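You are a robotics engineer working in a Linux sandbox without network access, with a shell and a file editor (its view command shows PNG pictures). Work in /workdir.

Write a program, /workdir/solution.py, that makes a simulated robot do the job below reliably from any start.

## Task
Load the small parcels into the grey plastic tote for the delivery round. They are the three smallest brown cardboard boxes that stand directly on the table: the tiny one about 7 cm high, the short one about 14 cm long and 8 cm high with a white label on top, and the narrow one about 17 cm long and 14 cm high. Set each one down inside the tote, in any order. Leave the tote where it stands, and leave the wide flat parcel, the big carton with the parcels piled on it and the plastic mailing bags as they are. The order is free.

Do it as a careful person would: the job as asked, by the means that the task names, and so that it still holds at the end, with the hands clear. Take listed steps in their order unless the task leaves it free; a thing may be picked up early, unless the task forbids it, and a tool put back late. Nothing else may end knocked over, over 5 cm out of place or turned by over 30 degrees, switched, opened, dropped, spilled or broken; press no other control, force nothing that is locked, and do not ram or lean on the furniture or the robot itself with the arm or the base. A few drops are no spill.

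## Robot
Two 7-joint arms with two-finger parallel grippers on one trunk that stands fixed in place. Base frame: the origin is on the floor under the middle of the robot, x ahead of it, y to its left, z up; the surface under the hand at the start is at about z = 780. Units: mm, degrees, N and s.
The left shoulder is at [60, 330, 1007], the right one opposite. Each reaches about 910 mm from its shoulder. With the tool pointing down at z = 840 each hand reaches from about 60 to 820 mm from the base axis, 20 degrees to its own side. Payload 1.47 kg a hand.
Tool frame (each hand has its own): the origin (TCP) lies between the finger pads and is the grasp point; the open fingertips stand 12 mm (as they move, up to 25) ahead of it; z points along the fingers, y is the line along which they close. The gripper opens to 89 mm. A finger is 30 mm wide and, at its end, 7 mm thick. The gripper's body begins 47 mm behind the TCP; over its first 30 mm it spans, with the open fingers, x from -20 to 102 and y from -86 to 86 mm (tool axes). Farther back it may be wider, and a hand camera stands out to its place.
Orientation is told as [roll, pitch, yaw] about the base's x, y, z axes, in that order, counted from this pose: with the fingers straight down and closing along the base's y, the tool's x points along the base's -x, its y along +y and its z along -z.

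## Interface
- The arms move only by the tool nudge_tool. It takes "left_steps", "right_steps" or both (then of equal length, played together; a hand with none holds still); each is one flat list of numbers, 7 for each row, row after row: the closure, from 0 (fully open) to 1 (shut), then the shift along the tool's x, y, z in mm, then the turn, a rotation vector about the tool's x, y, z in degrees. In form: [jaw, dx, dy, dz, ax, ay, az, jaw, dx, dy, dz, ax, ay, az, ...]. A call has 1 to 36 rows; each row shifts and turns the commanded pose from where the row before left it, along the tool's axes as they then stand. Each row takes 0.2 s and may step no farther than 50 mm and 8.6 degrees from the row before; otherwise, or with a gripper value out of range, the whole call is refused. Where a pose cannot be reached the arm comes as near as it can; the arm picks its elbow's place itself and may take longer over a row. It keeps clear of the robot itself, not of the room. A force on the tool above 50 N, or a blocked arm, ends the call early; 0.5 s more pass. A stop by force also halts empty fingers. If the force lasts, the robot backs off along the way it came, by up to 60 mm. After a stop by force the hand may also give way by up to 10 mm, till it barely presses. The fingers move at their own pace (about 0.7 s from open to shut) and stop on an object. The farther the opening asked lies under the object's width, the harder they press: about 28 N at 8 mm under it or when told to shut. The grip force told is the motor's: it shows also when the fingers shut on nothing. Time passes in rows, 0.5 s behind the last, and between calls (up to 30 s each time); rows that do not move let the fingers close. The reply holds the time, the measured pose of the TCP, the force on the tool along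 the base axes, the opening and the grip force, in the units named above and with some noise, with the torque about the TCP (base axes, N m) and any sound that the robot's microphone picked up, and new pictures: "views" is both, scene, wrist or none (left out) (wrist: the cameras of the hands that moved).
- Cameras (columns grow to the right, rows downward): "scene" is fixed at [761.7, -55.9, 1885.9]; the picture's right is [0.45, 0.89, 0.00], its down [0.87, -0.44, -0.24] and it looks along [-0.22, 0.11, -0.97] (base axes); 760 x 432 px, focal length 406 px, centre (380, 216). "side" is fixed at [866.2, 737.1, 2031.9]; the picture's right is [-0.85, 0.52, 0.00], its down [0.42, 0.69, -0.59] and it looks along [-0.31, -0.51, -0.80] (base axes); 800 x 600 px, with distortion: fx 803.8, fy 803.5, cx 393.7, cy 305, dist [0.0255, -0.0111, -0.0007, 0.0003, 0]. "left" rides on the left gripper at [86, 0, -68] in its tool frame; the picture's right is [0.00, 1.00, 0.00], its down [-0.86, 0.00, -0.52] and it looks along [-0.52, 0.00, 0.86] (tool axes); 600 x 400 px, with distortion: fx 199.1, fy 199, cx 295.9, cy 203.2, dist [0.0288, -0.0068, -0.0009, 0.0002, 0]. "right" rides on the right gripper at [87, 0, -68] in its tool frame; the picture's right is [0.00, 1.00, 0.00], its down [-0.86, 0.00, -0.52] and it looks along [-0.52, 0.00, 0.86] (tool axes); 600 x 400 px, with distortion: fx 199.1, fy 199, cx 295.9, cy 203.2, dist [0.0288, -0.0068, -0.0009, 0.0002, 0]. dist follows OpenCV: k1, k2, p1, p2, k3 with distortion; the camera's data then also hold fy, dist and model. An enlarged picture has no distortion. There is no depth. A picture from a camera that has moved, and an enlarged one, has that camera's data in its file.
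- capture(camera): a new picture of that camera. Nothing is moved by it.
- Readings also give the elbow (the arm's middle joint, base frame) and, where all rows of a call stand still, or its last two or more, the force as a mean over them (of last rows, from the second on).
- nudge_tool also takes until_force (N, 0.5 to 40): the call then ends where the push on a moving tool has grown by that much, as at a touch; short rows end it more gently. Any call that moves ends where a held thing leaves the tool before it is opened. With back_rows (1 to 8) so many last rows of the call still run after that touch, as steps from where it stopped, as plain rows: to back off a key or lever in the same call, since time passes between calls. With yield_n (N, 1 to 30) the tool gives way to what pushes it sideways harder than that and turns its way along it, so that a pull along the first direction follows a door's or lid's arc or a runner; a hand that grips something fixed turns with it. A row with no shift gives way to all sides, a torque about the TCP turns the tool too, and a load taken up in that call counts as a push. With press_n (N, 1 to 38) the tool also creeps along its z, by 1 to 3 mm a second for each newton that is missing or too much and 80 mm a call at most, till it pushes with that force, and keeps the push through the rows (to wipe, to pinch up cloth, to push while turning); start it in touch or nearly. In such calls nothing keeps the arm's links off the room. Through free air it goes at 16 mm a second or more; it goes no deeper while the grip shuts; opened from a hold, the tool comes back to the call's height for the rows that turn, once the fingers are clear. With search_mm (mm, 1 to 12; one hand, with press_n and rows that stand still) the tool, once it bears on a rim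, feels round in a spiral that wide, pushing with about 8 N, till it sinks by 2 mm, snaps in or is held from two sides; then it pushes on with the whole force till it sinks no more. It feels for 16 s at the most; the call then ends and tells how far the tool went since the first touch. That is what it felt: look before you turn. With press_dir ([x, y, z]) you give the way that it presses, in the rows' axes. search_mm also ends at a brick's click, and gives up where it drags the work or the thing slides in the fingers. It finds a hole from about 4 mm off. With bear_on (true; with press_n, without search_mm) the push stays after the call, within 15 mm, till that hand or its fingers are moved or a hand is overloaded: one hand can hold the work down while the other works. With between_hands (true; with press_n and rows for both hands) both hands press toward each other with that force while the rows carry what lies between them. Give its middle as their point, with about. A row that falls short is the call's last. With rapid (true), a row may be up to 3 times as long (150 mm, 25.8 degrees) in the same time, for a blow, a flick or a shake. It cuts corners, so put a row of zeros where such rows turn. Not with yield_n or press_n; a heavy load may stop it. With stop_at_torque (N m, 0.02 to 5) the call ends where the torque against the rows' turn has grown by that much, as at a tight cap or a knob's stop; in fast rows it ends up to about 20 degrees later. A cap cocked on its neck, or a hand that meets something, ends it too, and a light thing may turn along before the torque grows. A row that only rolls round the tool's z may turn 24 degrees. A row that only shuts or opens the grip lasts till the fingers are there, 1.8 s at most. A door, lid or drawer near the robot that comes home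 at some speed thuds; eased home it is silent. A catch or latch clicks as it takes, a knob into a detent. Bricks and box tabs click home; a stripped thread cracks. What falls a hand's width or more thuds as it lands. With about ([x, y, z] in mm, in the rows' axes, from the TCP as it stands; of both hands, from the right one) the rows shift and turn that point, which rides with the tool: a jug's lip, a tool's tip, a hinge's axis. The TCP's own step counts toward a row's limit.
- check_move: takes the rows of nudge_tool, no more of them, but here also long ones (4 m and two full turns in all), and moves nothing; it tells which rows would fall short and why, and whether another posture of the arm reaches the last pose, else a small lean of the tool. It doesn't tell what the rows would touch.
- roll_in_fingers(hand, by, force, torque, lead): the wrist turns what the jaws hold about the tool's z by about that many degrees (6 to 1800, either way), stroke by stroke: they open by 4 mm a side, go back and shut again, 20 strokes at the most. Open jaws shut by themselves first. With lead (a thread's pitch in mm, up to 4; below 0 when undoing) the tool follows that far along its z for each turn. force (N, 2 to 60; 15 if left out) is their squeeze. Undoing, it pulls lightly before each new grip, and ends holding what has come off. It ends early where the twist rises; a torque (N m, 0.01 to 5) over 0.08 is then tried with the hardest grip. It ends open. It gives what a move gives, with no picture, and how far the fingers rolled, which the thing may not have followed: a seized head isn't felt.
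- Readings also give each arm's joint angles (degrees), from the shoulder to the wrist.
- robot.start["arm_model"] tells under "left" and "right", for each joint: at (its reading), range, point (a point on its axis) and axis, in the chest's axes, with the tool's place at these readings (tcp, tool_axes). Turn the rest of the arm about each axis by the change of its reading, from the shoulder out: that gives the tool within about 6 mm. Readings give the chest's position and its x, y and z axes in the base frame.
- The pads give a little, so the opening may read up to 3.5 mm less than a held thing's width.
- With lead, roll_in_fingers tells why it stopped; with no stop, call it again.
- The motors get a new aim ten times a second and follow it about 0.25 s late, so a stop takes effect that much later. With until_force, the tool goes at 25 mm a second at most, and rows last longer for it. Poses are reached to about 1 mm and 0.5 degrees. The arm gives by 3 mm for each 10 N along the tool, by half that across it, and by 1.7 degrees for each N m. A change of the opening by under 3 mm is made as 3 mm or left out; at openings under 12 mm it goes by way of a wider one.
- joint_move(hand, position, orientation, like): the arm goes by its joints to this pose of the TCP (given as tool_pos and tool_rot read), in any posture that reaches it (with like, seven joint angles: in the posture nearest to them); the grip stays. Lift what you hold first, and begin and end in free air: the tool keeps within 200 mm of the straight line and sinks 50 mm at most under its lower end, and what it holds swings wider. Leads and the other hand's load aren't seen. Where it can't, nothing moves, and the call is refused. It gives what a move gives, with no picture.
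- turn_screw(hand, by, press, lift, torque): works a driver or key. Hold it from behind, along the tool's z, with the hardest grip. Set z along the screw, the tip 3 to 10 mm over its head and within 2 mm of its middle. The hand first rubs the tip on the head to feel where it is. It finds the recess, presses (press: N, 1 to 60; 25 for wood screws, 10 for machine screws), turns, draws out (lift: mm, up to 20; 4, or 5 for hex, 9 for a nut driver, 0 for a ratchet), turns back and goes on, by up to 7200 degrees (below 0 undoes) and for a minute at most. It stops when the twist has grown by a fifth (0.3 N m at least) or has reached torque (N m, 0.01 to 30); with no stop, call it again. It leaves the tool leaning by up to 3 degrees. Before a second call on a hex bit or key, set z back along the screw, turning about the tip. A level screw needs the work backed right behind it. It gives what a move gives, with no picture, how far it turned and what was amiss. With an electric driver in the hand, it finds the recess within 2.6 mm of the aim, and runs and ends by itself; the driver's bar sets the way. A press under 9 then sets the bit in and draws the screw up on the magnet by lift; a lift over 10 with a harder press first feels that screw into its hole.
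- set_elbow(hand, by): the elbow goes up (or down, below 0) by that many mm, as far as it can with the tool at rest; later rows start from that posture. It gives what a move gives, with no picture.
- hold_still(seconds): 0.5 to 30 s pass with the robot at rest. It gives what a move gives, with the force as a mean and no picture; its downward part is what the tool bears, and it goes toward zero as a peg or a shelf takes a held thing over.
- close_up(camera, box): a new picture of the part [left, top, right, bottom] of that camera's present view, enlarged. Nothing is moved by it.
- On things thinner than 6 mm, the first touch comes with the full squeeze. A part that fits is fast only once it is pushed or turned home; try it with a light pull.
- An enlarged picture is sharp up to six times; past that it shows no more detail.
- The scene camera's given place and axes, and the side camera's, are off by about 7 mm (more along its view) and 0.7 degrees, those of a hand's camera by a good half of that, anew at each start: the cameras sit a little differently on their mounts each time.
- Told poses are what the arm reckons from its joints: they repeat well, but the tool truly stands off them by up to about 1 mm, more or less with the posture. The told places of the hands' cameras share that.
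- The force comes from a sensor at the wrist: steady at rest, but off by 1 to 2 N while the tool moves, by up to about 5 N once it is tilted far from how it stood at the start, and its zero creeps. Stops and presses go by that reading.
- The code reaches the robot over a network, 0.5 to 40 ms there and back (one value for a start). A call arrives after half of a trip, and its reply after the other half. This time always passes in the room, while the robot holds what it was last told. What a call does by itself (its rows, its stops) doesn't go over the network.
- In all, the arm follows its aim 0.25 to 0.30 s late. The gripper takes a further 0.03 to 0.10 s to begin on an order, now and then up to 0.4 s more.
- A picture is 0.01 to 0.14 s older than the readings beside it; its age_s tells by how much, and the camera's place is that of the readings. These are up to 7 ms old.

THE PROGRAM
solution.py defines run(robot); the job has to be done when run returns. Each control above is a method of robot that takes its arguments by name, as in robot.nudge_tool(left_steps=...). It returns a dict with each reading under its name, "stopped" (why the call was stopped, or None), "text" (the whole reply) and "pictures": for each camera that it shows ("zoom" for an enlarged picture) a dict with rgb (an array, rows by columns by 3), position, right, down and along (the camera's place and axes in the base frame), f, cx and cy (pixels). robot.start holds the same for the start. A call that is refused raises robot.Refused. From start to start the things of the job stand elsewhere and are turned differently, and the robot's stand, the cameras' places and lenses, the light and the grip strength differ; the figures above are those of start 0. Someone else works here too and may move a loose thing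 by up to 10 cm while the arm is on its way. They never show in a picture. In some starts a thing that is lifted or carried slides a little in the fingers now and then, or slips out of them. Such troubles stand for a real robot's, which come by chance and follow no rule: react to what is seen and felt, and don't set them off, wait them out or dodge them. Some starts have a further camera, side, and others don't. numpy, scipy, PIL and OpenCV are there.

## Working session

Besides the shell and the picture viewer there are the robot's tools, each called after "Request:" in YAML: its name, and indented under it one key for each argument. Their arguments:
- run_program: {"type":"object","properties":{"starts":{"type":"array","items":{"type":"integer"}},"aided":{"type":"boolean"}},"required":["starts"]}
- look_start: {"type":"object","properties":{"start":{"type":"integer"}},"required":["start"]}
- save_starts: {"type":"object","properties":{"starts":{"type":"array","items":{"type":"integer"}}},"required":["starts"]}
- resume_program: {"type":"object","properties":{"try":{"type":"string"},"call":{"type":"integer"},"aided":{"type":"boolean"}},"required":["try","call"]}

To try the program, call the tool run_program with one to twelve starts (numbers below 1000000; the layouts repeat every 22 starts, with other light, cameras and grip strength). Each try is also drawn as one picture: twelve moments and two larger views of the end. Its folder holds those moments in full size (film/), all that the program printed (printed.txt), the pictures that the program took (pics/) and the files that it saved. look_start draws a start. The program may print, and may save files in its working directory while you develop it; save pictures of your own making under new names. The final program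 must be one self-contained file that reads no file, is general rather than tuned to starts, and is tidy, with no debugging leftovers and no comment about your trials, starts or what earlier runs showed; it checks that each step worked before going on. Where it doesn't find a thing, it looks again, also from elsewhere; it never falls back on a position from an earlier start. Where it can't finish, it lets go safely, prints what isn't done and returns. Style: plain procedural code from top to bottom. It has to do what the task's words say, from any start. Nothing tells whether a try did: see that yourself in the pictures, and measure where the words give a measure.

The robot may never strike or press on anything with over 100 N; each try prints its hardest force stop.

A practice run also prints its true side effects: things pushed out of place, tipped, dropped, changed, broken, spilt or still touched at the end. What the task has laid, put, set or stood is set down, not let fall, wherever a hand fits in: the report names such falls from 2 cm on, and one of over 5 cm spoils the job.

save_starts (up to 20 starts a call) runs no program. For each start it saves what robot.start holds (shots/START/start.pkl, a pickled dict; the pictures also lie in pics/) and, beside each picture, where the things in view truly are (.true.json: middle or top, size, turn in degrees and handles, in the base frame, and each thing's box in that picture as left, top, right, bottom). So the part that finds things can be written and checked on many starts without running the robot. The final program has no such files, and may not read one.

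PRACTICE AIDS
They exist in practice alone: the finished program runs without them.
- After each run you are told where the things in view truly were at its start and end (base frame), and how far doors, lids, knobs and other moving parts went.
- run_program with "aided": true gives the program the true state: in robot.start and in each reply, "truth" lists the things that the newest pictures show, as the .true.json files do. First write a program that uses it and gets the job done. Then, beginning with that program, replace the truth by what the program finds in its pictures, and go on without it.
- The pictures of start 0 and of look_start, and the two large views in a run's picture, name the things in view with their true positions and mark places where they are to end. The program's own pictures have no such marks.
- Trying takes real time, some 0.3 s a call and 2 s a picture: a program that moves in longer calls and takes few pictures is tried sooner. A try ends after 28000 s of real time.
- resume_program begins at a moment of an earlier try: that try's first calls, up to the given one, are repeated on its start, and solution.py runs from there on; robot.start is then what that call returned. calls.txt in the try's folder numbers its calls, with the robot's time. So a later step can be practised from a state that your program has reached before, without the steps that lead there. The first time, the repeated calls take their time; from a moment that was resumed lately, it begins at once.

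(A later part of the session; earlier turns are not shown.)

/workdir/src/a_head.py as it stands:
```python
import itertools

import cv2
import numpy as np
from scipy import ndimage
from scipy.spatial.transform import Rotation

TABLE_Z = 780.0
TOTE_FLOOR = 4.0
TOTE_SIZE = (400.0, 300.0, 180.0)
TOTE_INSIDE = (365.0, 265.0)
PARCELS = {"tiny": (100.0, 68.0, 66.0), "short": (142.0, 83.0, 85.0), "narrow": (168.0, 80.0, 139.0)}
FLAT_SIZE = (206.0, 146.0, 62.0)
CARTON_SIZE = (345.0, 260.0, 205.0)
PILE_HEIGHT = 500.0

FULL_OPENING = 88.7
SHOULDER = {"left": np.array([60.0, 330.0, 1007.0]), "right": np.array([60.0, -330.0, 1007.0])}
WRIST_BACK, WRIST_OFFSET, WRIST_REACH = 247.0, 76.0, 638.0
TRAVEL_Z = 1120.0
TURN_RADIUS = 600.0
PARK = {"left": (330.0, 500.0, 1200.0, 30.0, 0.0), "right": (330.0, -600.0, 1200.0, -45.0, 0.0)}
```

```bash
cd /workdir; ls; cat kit.py; cat build_aided.sh ev.sh
```

```text
build_aided.sh
ev.sh
kit.py
mont.py
my
pics
runs
shots
solution.py
src
start0
summ.py
t1.py
t2.py
t3.py
import numpy as np, json, glob, pickle, cv2
from scipy.spatial.transform import Rotation as Rot
R0=np.diag([-1.,1,-1])
def truth(s):
    T={}
    for f in glob.glob(f'/workdir/shots/{s}/pics/*.true.json'):
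        for t in json.load(open(f))['things']: T[t['name']]=t
    return T
def start(s): return pickle.load(open(f'/workdir/shots/{s}/start.pkl','rb'))
def loadpic(f):
    p=json.load(open(f[:-4]+'.json')); p={k:(np.array(v) if isinstance(v,list) else v) for k,v in p.items()}
    p['rgb']=cv2.imread(f)[:,:,::-1].copy(); return p
def project(p,X):
    X=np.asarray(X,float)-p['position']
    z=X@p['along']; x=X@p['right']/z; y=X@p['down']/z
    if 'dist' in p:
        k1,k2,p1,p2,k3=p['dist']; r=x*x+y*y; g=1+r*(k1+r*(k2+r*k3))
        x,y=x*g+2*p1*x*y+p2*(r+2*x*x), y*g+p1*(r+2*y*y)+2*p2*x*y
    return np.stack([p['cx']+p['f']*x,p['cy']+p.get('fy',p['f'])*y],-1)
def ray(p,uv):
    K=np.array([[p['f'],0,p['cx']],[0,p.get('fy',p['f']),p['cy']],[0,0,1.]])
    n=cv2.undistortPoints(np.array(uv,float).reshape(-1,1,2),K,np.array(p.get('dist',np.zeros(5)),float)).reshape(-1,2)
    return n[:,:1]*p['right']+n[:,1:]*p['down']+p['along']
def onplane(p,uv,z):
    d=ray(p,uv); return p['position']+d*((z-p['position'][2])/d[:,2:])
def corners(c,size,yaw):
    s=np.array([[x,y,z] for z in(-1,1) for x,y in((-1,-1),(1,-1),(1,1),(-1,1))])*np.array(size)/2
    return s@Rot.from_euler('z',yaw,degrees=True).as_matrix().T+c
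E12=[(0,1),(1,2),(2,3),(3,0),(4,5),(5,6),(6,7),(7,4),(0,4),(1,5),(2,6),(3,7)]
def drawbox(im,p,c,size,yaw,col=(0,255,0),k=1):
    C=corners(np.array(c),size,yaw)
    for a,b in E12:
        P=C[a]+np.linspace(0,1,12)[:,None]*(C[b]-C[a])
        if ((P-p['position'])@p['along']).min()<10: continue
        uv=(project(p,P)+.5)*k-.5
        cv2.polylines(im,[np.round(uv*16).astype(np.int32)],False,col,1,cv2.LINE_AA,4)
def fk(m,q):
    q=np.atleast_2d(q); n=len(q)
    R=np.tile(np.eye(3),(n,1,1)); t=np.tile([0,0,1007.],(n,1)); P=[];A=[]
    for j in range(7):
        a=np.array(m['axis'][j]);a/=np.linalg.norm(a);p=np.array(m['point'][j])
        P.append(R@p+t);A.append(R@a)
        Rj=Rot.from_rotvec(np.radians(q[:,j]-m['at'][j])[:,None]*a).as_matrix()
        t=t+np.einsum('nij,nj->ni',R,p-Rj@p); R=R@Rj
    return R@np.array(m['tcp'])+t, R@np.array(m['tool_axes']).T, np.stack(P,1), np.stack(A,1)
def ik(m,p,R,q,it=60):
    q=np.array(q,float); lo,hi=np.array(m['range']).T
    for i in range(it):
        t,Rt,P,A=fk(m,q)
        e=np.hstack([(p-t)/300,Rot.from_matrix(R@Rt.transpose(0,2,1)).as_rotvec()])
        J=np.concatenate([np.cross(A,t[:,None]-P)/300,A],2).transpose(0,2,1)
        dq=np.einsum('nji,nj->ni',J,np.linalg.solve(J@J.transpose(0,2,1)+1e-3*np.eye(6),e[...,None])[...,0])
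        dq*=np.minimum(1,0.3/(np.abs(dq).max(1,keepdims=True)+1e-9))
        q=np.clip(q+np.degrees(dq),lo+2,hi-2)
    return q,np.linalg.norm(e,axis=1)*300,P
def runlog(d):
    L=pickle.load(open(f'{d}/log.pkl','rb'))
    for e in L:
        f=glob.glob(f"{d}/pics/{e['n']:03d}_*.png")
        e['pic']['rgb']=cv2.imread(f[0])[:,:,::-1].copy()
    return L
def grid(ims,n,size=(600,400)):
    ims=[cv2.resize(i,size,interpolation=cv2.INTER_AREA) for i in ims]
    while len(ims)%n: ims.append(ims[0]*0)
    return np.vstack([np.hstack(ims[i:i+n]) for i in range(0,len(ims),n)])
def runlog(d):
    L=pickle.load(open(f'{d}/log.pkl','rb'))
    fs=[f for f in sorted(glob.glob(f"{d}/pics/*.png")) if '/000_' not in f]
    for e,f in zip(L,fs):
        if 'rgb' not in e['pic']: e['pic']['rgb']=cv2.imread(f)[:,:,::-1].copy()
    return L
cd /workdir; cat src/a_head.py src/b_geom.py src/d_plan.py src/e_move.py src/z_aided.py > solution.py
# usage: ev.sh runprefix : short event list per start
for d in $(ls -d /workdir/runs/$1_start* | sort -V); do echo "== ${d##*/}"; awk '/^PLAN/{printf "\n  %s %s %s%s",$2,$3,$4,$5; g=0} /g=([5-9]|[1-9][0-9])\./{ if(!g){match($0,/w=[0-9.]* g=[0-9.]*/); printf " %s", substr($0,RSTART,RLENGTH); g=1}} /left the tool/{match($0,/pose=[^]]*/); printf " SLIP@%s", substr($0,RSTART+6,RLENGTH-6)} /passed its limit/{printf " FORCE"} /blocked/{printf " BLOCKED"} /TEXT/{printf " %s",$0} /MOVED/{printf " %s",$0} /^LANDED/{printf " land %.1f",$2} /^PLACED/{$1=$2=$3=""; if(!($0 ~ /\[-?[0-2]\.[0-9], -?[0-2]\.[0-9],/)) printf " off%s",$0}' $d/trace.txt | tr -s ' ' | sed 1d; echo; done
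```

```bash
cd /workdir; cat src/a_head.py src/b_geom.py src/d_plan.py
```

```text
import itertools

import cv2
import numpy as np
from scipy import ndimage
from scipy.spatial.transform import Rotation

TABLE_Z = 780.0
TOTE_FLOOR = 4.0
TOTE_SIZE = (400.0, 300.0, 180.0)
TOTE_INSIDE = (365.0, 265.0)
PARCELS = {"tiny": (100.0, 68.0, 66.0), "short": (142.0, 83.0, 85.0), "narrow": (168.0, 80.0, 139.0)}
FLAT_SIZE = (206.0, 146.0, 62.0)
CARTON_SIZE = (345.0, 260.0, 205.0)
PILE_HEIGHT = 500.0

FULL_OPENING = 88.7
SHOULDER = {"left": np.array([60.0, 330.0, 1007.0]), "right": np.array([60.0, -330.0, 1007.0])}
WRIST_BACK, WRIST_OFFSET, WRIST_REACH = 247.0, 76.0, 638.0
TRAVEL_Z = 1120.0
TURN_RADIUS = 600.0
PARK = {"left": (330.0, 500.0, 1200.0, 30.0, 0.0), "right": (330.0, -600.0, 1200.0, -45.0, 0.0)}


# ---------------------------------------------------------------- geometry
# A box is [x, y, bottom z, yaw, length, width, height]; its length lies along the yaw.
# A pose is [x, y, z, heading, tilt]: the heading is where the hand's camera side faces, and the
# tilt swings the fingertips toward that heading about the line along which the jaws close.

def wrap(angle, period=360.0):
    return (angle + period / 2) % period - period / 2


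def turn_xy(xy, yaw):
    c, s = np.cos(np.radians(yaw)), np.sin(np.radians(yaw))
    return np.stack([c * xy[..., 0] - s * xy[..., 1], s * xy[..., 0] + c * xy[..., 1]], -1)


def box_points(box, unit):
    """Base-frame points from coordinates that run -1..1 along and across the box and 0..1 up it."""
    box = np.asarray(box, float)[..., None, :]
    xy = box[..., :2] + turn_xy(unit[:, :2] * box[..., 4:6] / 2, box[..., 3])
    return np.concatenate([xy, box[..., 2:3] + unit[:, 2:] * box[..., 6:]], -1)


def outline_distance(points, box, size):
    """Signed horizontal distance from points to a rectangle of this size set at the box."""
    d = np.abs(turn_xy(points[..., :2] - box[..., None, :2], -box[..., None, 3])) - np.asarray(size) / 2
    return np.linalg.norm(np.maximum(d, 0), axis=-1) + np.minimum(d.max(-1), 0)


def column_gap(balls, sideways, top):
    """Least gap between balls (x, y, z, radius) and an upright solid with a level top."""
    up = balls[..., 2] - top
    gap = np.hypot(np.maximum(sideways, 0), np.maximum(up, 0)) + np.minimum(np.maximum(sideways, up), 0)
    return (gap - balls[..., 3]).min(-1)


def box_gap(balls, box):
    sideways = outline_distance(balls, box, box[..., None, 4:6])
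    return column_gap(balls, sideways, box[..., None, 2] + box[..., None, 6])


def tote_gap(balls, tote):
    sideways = np.maximum(outline_distance(balls, tote, tote[4:6]), -outline_distance(balls, tote, TOTE_INSIDE))
    return column_gap(balls, sideways, tote[2] + tote[6])


def in_tote(box, tote):
    return outline_distance(box[None, :3], tote, TOTE_INSIDE)[0] < 0


def tool_axes(pose):
    """Rotation matrices whose columns are the tool's x, y and z."""
    h, t = np.radians(pose[..., 3]), np.radians(pose[..., 4])
    x = np.stack([np.cos(h) * np.cos(t), np.sin(h) * np.cos(t), np.sin(t)], -1)
    z = np.stack([np.cos(h) * np.sin(t), np.sin(h) * np.sin(t), -np.cos(t)], -1)
    return np.stack([x, np.cross(z, x), z], -1)


def wrist_place(hand, position, axis):
    """Where the wrist joint lies for a tool along this axis, with its offset turned to the shoulder."""
    back = position - WRIST_BACK * axis
    inward = SHOULDER[hand] - back
    inward -= axis * np.sum(inward * axis, -1, keepdims=True)
    return back + WRIST_OFFSET * inward / np.linalg.norm(inward, axis=-1, keepdims=True)


def stretch(hand, position, axis):
    """How far the wrist would lie beyond comfortable reach (below 0: within it)."""
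    return np.linalg.norm(wrist_place(hand, position, axis) - SHOULDER[hand], axis=-1) - WRIST_REACH


def bearing(hand, pose):
    return np.degrees(np.arctan2(pose[..., 1] - SHOULDER[hand][1], pose[..., 0] - SHOULDER[hand][0]))


def twist(hand, pose):
    """The heading counted from the middle of the last joint's range."""
    return wrap(pose[..., 3] - bearing(hand, pose))


def hand_balls(hand, pose, opening):
    """Balls (x, y, z, radius) that cover the fingers, the palm, the camera, the wrist and the forearm."""
    finger = [(x, y, z, r) for x in (-11, 11) for y, z, r in ((4, 12, 4), (7, -2, 7), (7, -18, 7), (11, -34, 10))]
    finger += [(0, 21, -52, 13), (0, 30, -70, 13), (0, 15, -86, 11)]
    balls = [(x, side * (opening / 2 + y), z, r) for x, y, z, r in finger for side in (-1, 1)]
    balls += [(x, y, z, 17) for x in (-17, 17) for y in (-39, 0, 39) for z in (-66, -95, -125)]
    balls += [(-42, -10, -102, 18), (-42, 10, -102, 18), (86, 0, -68, 19), (66, 0, -92, 9), (48, 0, -112, 9)]
    balls += [(0, 0, z, 50) for z in (-165, -200, -240)]
    balls = np.array(balls, float)
    axes = tool_axes(pose)
    centres = pose[..., None, :3] + balls[:, :3] @ np.swapaxes(axes, -1, -2)
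    wrist = wrist_place(hand, pose[..., :3], axes[..., 2])[..., None, :]
    forearm = wrist + np.array([[0.0], [0.12], [0.25]]) * (SHOULDER[hand] + [0, 0, 200] - wrist)
    centres = np.concatenate([centres, forearm], -2)
    radii = np.broadcast_to(np.append(balls[:, 3], [50] * 3), centres.shape[:-1])
    return np.concatenate([centres, radii[..., None]], -1)


def parcel_balls(box):
    """Points round the foot of a parcel, as balls without radius."""
    ring = [(u, v, 0.1) for u in np.linspace(-1, 1, 7) for v in (-1, 0, 1)]
    points = box_points(box, np.array(ring))
    return np.concatenate([points, np.zeros_like(points[..., :1])], -1)


# ---------------------------------------------------------------- planning

def opening_for(box):
    return min(FULL_OPENING, box[5] + 14)


def grasp_pose(box, grip):
    """The pose for a grip [flip, tilt, setback]; the setback is toward the end that the hand leans over."""
    flip, tilt, setback = grip
    heading = box[..., 3] + flip
    xy = box[..., :2] + turn_xy(np.array([-setback, 0.0]), heading)
    z = box[..., 2] + box[..., 6] - (25 - 0.25 * tilt)
    return np.concatenate([xy, np.stack([z, heading, np.full_like(z, tilt)], -1)], -1)


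def crowding(gap):
    """A cost that is small for a roomy gap and steep for a tight one."""
    return np.exp(np.minimum((12 - gap) / 4, 12))


def reach_cost(hand, pose, rise):
    """Cost of a pose that must be held from this far above all the way down."""
    axis = tool_axes(pose)[..., 2]
    over = np.maximum(stretch(hand, pose[..., :3], axis), stretch(hand, pose[..., :3] + [0, 0, rise], axis))
    return crowding(12 - 2 * over) * np.where(over > 8, 1e3, 0.3) + crowding(162 - np.abs(twist(hand, pose)))


def fixed_gap(world, balls, moving):
    """Least gap to the tote, the flat parcel, the carton and the parcels that are not about to be moved."""
    gap = tote_gap(balls, world["tote"])
    for name, box in world.items():
        if name != "tote" and name not in moving:
            gap = np.minimum(gap, box_gap(balls, box))
    return gap


def grips_for(world, name, moving):
    """The cheapest grip for each hand and each way round, as (cost, hand, grip)."""
    box = world[name]
    grips = []
    for hand, flip in itertools.product(SHOULDER, (0, 180)):
        choices = [(flip, tilt, share * box[4]) for tilt in range(0, 45, 5) for share in (-0.2, -0.1, 0, 0.1, 0.2)]
        poses = np.array([grasp_pose(box, grip) for grip in choices])
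        balls = hand_balls(hand, poses, opening_for(box))
        cost = crowding(fixed_gap(world, balls, moving)) + reach_cost(hand, poses, 55)
        cost += [tilt / 15 + (setback / 18) ** 2 for _, tilt, setback in choices]
        crowded = cost + sum(crowding(box_gap(balls, world[other])) for other in moving if other != name)
        grips += [(cost[i], hand, choices[i]) for i in {int(np.argmin(cost)), int(np.argmin(crowded))}]
    least = min(cost for cost, _, _ in grips)
    return [grip for grip in grips if grip[0] < 2 * least + 10]


def moves_for(world, name, moving, grips):
    """Candidate ways of putting one parcel into the tote, with the cost of each on its own."""
    box, tote = world[name], world["tote"]
    cells = np.array(list(itertools.product(range(-132, 133, 12), range(-84, 85, 12), (0, 90, 180, 270))), float)
    spots = np.tile(box, (len(cells), 1))
    spots[:, :2] = tote[:2] + turn_xy(cells[:, :2], tote[3])
    spots[:, 2] = TABLE_Z + TOTE_FLOOR
    spots[:, 3] = tote[3] + cells[:, 2]
    spots = spots[tote_gap(parcel_balls(spots), tote) > 6]
    moves = []
    for grip_cost, hand, grip in grips:
        poses = grasp_pose(spots, grip)
        balls = np.concatenate([hand_balls(hand, poses, opening_for(box)), parcel_balls(spots)], -2)
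        costs = grip_cost + crowding(fixed_gap(world, balls, moving)) + reach_cost(hand, poses, 150)
        pick = grasp_pose(box, grip)
        costs += np.abs(twist(hand, poses) - twist(hand, pick)) / 600
        pick_balls = hand_balls(hand, pick, opening_for(box))
        blocked = {other: crowding(box_gap(pick_balls, world[other])) for other in moving if other != name}
        moves += [{"name": name, "hand": hand, "grip": grip, "spot": spot, "balls": b, "cost": c, "blocked": blocked}
                  for spot, b, c in zip(spots, balls, costs)]
    least = min(move["cost"] for move in moves)
    return [move for move in moves if move["cost"] < 2 * least + 20]


def best_move(world, moving, first=None, grips=None):
    """The first move of the roomiest way to load all of these parcels, and that way's cost."""
    moves = {name: moves_for(world, name, moving, grips if grips and name == first else grips_for(world, name, moving))
             for name in moving}
    spots = {name: np.array([m["spot"] for m in moves[name]]) for name in moving}
    balls = {name: np.array([m["balls"] for m in moves[name]], np.float32) for name in moving}
    random = np.random.default_rng(0)
    best = (np.inf, None)
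    for order in itertools.permutations(moving):
        if first not in (None, order[0]):
            continue
        own = [np.array([m["cost"] + sum(m["blocked"][later] for later in order[k + 1:]) for m in moves[name]])
               for k, name in enumerate(order)]

        def total(chosen):
            cost = sum(own[k][chosen[k]] for k in range(len(order)))
            for i, k in itertools.combinations(range(len(order)), 2):
                cost = cost + crowding(box_gap(balls[order[k]][chosen[k]], spots[order[i]][chosen[i]]))
            return cost

        drawn = np.array([random.integers(len(costs), size=3000) for costs in own])
        for chosen in drawn.T[np.argsort(total(drawn))[:3]].tolist():
            for k in list(range(len(order))) * 2:
                chosen[k] = int(np.argmin(total(chosen[:k] + [np.arange(len(own[k]))] + chosen[k + 1:])))
            best = min(best, (float(total(chosen)), moves[order[0]][chosen[0]]), key=lambda pair: pair[0])
    return best[1], best[0]
```

```bash
cd /workdir; cat src/e_move.py src/z_aided.py; ls runs* tries* 2>/dev/null | head -50
```

```text
# ---------------------------------------------------------------- motion

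def tool_frame(reading, hand):
    angles = Rotation.from_euler("xyz", reading[hand + "_tool_rot"], degrees=True)
    return np.array(reading[hand + "_tool_pos"], float), angles.as_matrix() @ np.diag([-1.0, 1.0, -1.0])


def present_pose(reading, hand):
    position, axes = tool_frame(reading, hand)
    heading = np.degrees(np.arctan2(axes[0, 1], -axes[1, 1]))
    return np.append(position, [heading, np.degrees(np.arcsin(axes[2, 0]))])


def reachable_axes(hand, pose):
    """The pose's axes, leaned away from the shoulder as little as it takes to be within reach."""
    axes = tool_axes(pose)
    hinge = np.append(turn_xy(np.array([0.0, -1.0]), bearing(hand, pose)), 0)
    leaned = Rotation.from_rotvec(np.arange(0, 40, 0.5)[:, None] * hinge, degrees=True).as_matrix() @ axes
    over = stretch(hand, pose[:3], leaned[:, :, 2])
    return leaned[np.argmin(np.maximum(over, 8))]


def path_rows(reading, hand, poses, jaw, step):
    """Rows that lead through the poses without turning the last joint through its end stop."""
    position, axes = tool_frame(reading, hand)
    here = present_pose(reading, hand)
    joint = reading[hand + "_joint angles"][6] * (1 if hand == "left" else -1)
    here[3] = bearing(hand, here) + joint + wrap(twist(hand, here) - joint)
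    rows = []
    for pose in poses:
        there = np.array(pose, float)
        there[3] = bearing(hand, there) + twist(hand, there)
        count = int(np.ceil(max(np.linalg.norm((there - here)[:3]) / step, np.linalg.norm((there - here)[3:]) / 8, 1)))
        for between in np.linspace(here, there, count + 1)[1:]:
            goal = reachable_axes(hand, between)
            turn = Rotation.from_matrix(axes.T @ goal).as_rotvec(degrees=True)
            parts = int(np.linalg.norm(turn) // 8.5) + 1
            for part in range(parts):
                rows.append([jaw, *(axes.T @ (between[:3] - position) / parts), *(turn / parts)])
                axes = axes @ Rotation.from_rotvec(turn / parts, degrees=True).as_matrix()
            position = between[:3]
        here = there
    return rows


def play(state, hand, rows, **options):
    """Run rows, in as many calls as it takes; False if a call was stopped."""
    for i in range(0, len(rows), 36):
        steps = {hand + "_steps": [float(value) for row in rows[i:i + 36] for value in row]}
        state["reading"] = state["robot"].nudge_tool(**steps, **options)
        trace(state, hand, rows[i:i + 36], options)
        if state["reading"]["stopped"]:
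            return False
    return True


def move(state, hand, *poses, step=45.0, **options):
    rows = path_rows(state["reading"], hand, poses, state["jaw"][hand], step)
    return play(state, hand, rows + [[state["jaw"][hand], 0, 0, 0, 0, 0, 0]] * 3, **options)


def set_jaws(state, hand, opening):
    state["jaw"][hand] = float(np.clip(1 - opening / FULL_OPENING, 0, 1))
    play(state, hand, [[state["jaw"][hand], 0, 0, 0, 0, 0, 0]] * 3)


def at_height(pose, z):
    return np.array([pose[0], pose[1], z, pose[3], pose[4]], float)


def drawn_in(hand, pose):
    """The pose pulled toward the shoulder, to where the hand has room to turn."""
    out = pose[:2] - SHOULDER[hand][:2]
    return np.append(SHOULDER[hand][:2] + out * min(1.0, TURN_RADIUS / np.linalg.norm(out)), pose[2:])


def travel(state, hand, pose, height=TRAVEL_Z, **options):
    """Go to a pose by way of the free air above everything on the table."""
    here = present_pose(state["reading"], hand)
    up, over = at_height(here, max(height, here[2])), at_height(pose, max(height, pose[2]))
    way = [up, drawn_in(hand, up), drawn_in(hand, over), over, np.array(pose, float)]
    return move(state, hand, *[b for a, b in zip([here] + way, way) if np.abs(b - a).max() > 0.1], **options)


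def park(state, hand):
    if np.linalg.norm(present_pose(state["reading"], hand)[:3] - PARK[hand][:3]) > 20:
        travel(state, hand, PARK[hand])


import pickle, time, builtins
def print(*a):
    with open('trace.txt','a') as f: builtins.print(*a, file=f)
LOG = []
TEST = False
def trace(state, hand, rows, options):
    r = state["reading"]
    for t in r.get("truth", []): state["truth"][t["name"]] = t
    print(f"  [{r['t']:.1f}] {hand} n={len(rows)} {options} pose={present_pose(r,hand).round(1).tolist()} w={r[hand+'_width']} g={r[hand+'_gripper_force']} F={r[hand+'_ft_force']} T={r[hand+'_ft_torque']} q={np.round(r[hand+'_joint angles']).astype(int).tolist()} stop={(r['stopped'] or '')[:130]}")
    extra = [l for l in r["text"].split("\n") if not l.startswith(("t:", "left_", "right_", "chest", "stops so far", "stopped in", "left joints", "right joints"))]
    if extra: print("     TEXT", extra)

def shot(state, cam, tag, box=None):
    z = state["robot"].close_up(camera=cam, box=box) if box else state["robot"].capture(camera=cam)
    for t in z.get("truth", []): state["truth"][t["name"]] = t
    pic = dict(z["pictures"]["zoom" if box else cam]); pic.pop("rgb")
    LOG.append({"tag": tag, "cam": cam, "zoom": box, "pic": pic, "n": state["robot"]._n, "truth": dict(state["truth"]), "reading": {k: v for k, v in state["reading"].items() if k not in ("pictures", "truth")}})
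    pickle.dump(LOG, open("log.pkl", "wb"))

def true_world(state):
    w = {}
    for key, name in (("tiny parcel", "tiny"), ("short parcel", "short"), ("narrow parcel", "narrow"), ("tote box", "tote"), ("wide flat parcel", "flat")):
        if key not in state["truth"]: continue
        t = state["truth"][key]; a, b, h = t["size"]
        w[name] = np.array([t["centre"][0], t["centre"][1], t["centre"][2] - h / 2, t["yaw"] + (90 if b > a else 0), max(a, b), min(a, b), h])
        if t["tilt"]: print("TILTED", t)
    if "flat" in w:
        state.setdefault("carton", np.array([*(w["flat"][:2] + [878 - 776, -174 + 335] + turn_xy(np.array([172.5, -130]), 64)), 780, 64, 345, 260, 500]))
        w["carton"] = state["carton"]
    return w

def run(robot):
    state = {"robot": robot, "reading": robot.start, "jaw": {"left": 0.0, "right": 0.0}, "truth": {t["name"]: t for t in robot.start["truth"]}}
    park(state, "left"); park(state, "right")
    shot(state, "scene", "parked")
    for i, pose in enumerate([(420, -250, 1200, 0, 25), (600, -320, 1200, 15, 40), (560, 60, 1200, 0, 35)]):
        travel(state, "right", pose); shot(state, "right", f"survey{i}")
    for attempt in range(9):
        world = true_world(state)
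        moving = [n for n in PARCELS if not in_tote(world[n], world["tote"])]
        if not moving: break
        t0 = time.process_time()
        mv, cost = best_move(world, moving)
        name, hand, grip = mv["name"], mv["hand"], mv["grip"]
        print("PLAN", name, hand, grip, mv["spot"].round().tolist(), round(mv["cost"], 1), round(cost, 1), "cpu", round(time.process_time() - t0, 1))
        park(state, "left" if hand == "right" else "right")
        box = world[name]; pose = grasp_pose(box, grip); top = box[2] + box[6]
        state["jaw"][hand] = 1 - opening_for(box) / FULL_OPENING
        travel(state, hand, at_height(pose, top + 130))
        shot(state, hand, "high_" + name)
        if np.abs(true_world(state)[name] - box)[:4].max() > 3: print("MOVED high", true_world(state)[name] - box); continue
        move(state, hand, at_height(pose, top + 32))
        shot(state, hand, "low_" + name)
        if np.abs(true_world(state)[name] - box)[:4].max() > 3: print("MOVED low", true_world(state)[name] - box); continue
        if not move(state, hand, pose, step=4, until_force=6):
            move(state, hand, at_height(pose, top + 60)); shot(state, hand, "blocked_" + name); continue
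        under = 6 if name == "short" else 100
        if name == "short" and TEST:
            for u in (0, 0.5, 1, 1.5, 2, 2.5):
                print("ASK", box[5] - u); set_jaws(state, hand, box[5] - u); set_jaws(state, hand, box[5] - u); set_jaws(state, hand, 89)
        set_jaws(state, hand, box[5] - under)
        shot(state, hand, "shut_" + name)
        place = grasp_pose(mv["spot"], grip)
        carry = pose[2] + 180 + 45
        ok = move(state, hand, at_height(pose, carry), step=30) and travel(state, hand, at_height(place, carry), height=carry, step=35)
        shot(state, hand, "held_" + name); shot(state, "scene", "over_" + name)
        if np.abs(true_world(state)["tote"] - world["tote"])[:4].max() > 3: print("TOTE MOVED", true_world(state)["tote"] - world["tote"])
        if ok and state["reading"][hand + "_width"] > 60:
            move(state, hand, at_height(place, place[2] + 30), step=20, until_force=6) and move(state, hand, at_height(place, place[2] - 8), step=2.5, until_force=4)
            print("LANDED", present_pose(state["reading"], hand)[2] - place[2])
        else: print("LOST")
        set_jaws(state, hand, opening_for(box))
        here = present_pose(state["reading"], hand)
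        move(state, hand, at_height(here, here[2] + 50), step=15)
        move(state, hand, at_height(here, TRAVEL_Z))
        set_jaws(state, hand, FULL_OPENING)
        shot(state, hand, "after_" + name); shot(state, "scene", "after_" + name)
        print("PLACED off by", (true_world(state)[name] - mv["spot"]).round(1).tolist())
    park(state, "left")
    travel(state, "right", (420, -250, 1200, 0, 25)); shot(state, "right", "final")
    park(state, "right"); shot(state, "scene", "final")
runs:
003_start0
004_start0
005_start0
005_start1
005_start2
005_start3
006_start0
006_start2
006_start3
006_start4
007_start2
007_start3
007_start4
007_start5
007_start6
007_start7
007_start8
007_start9
```

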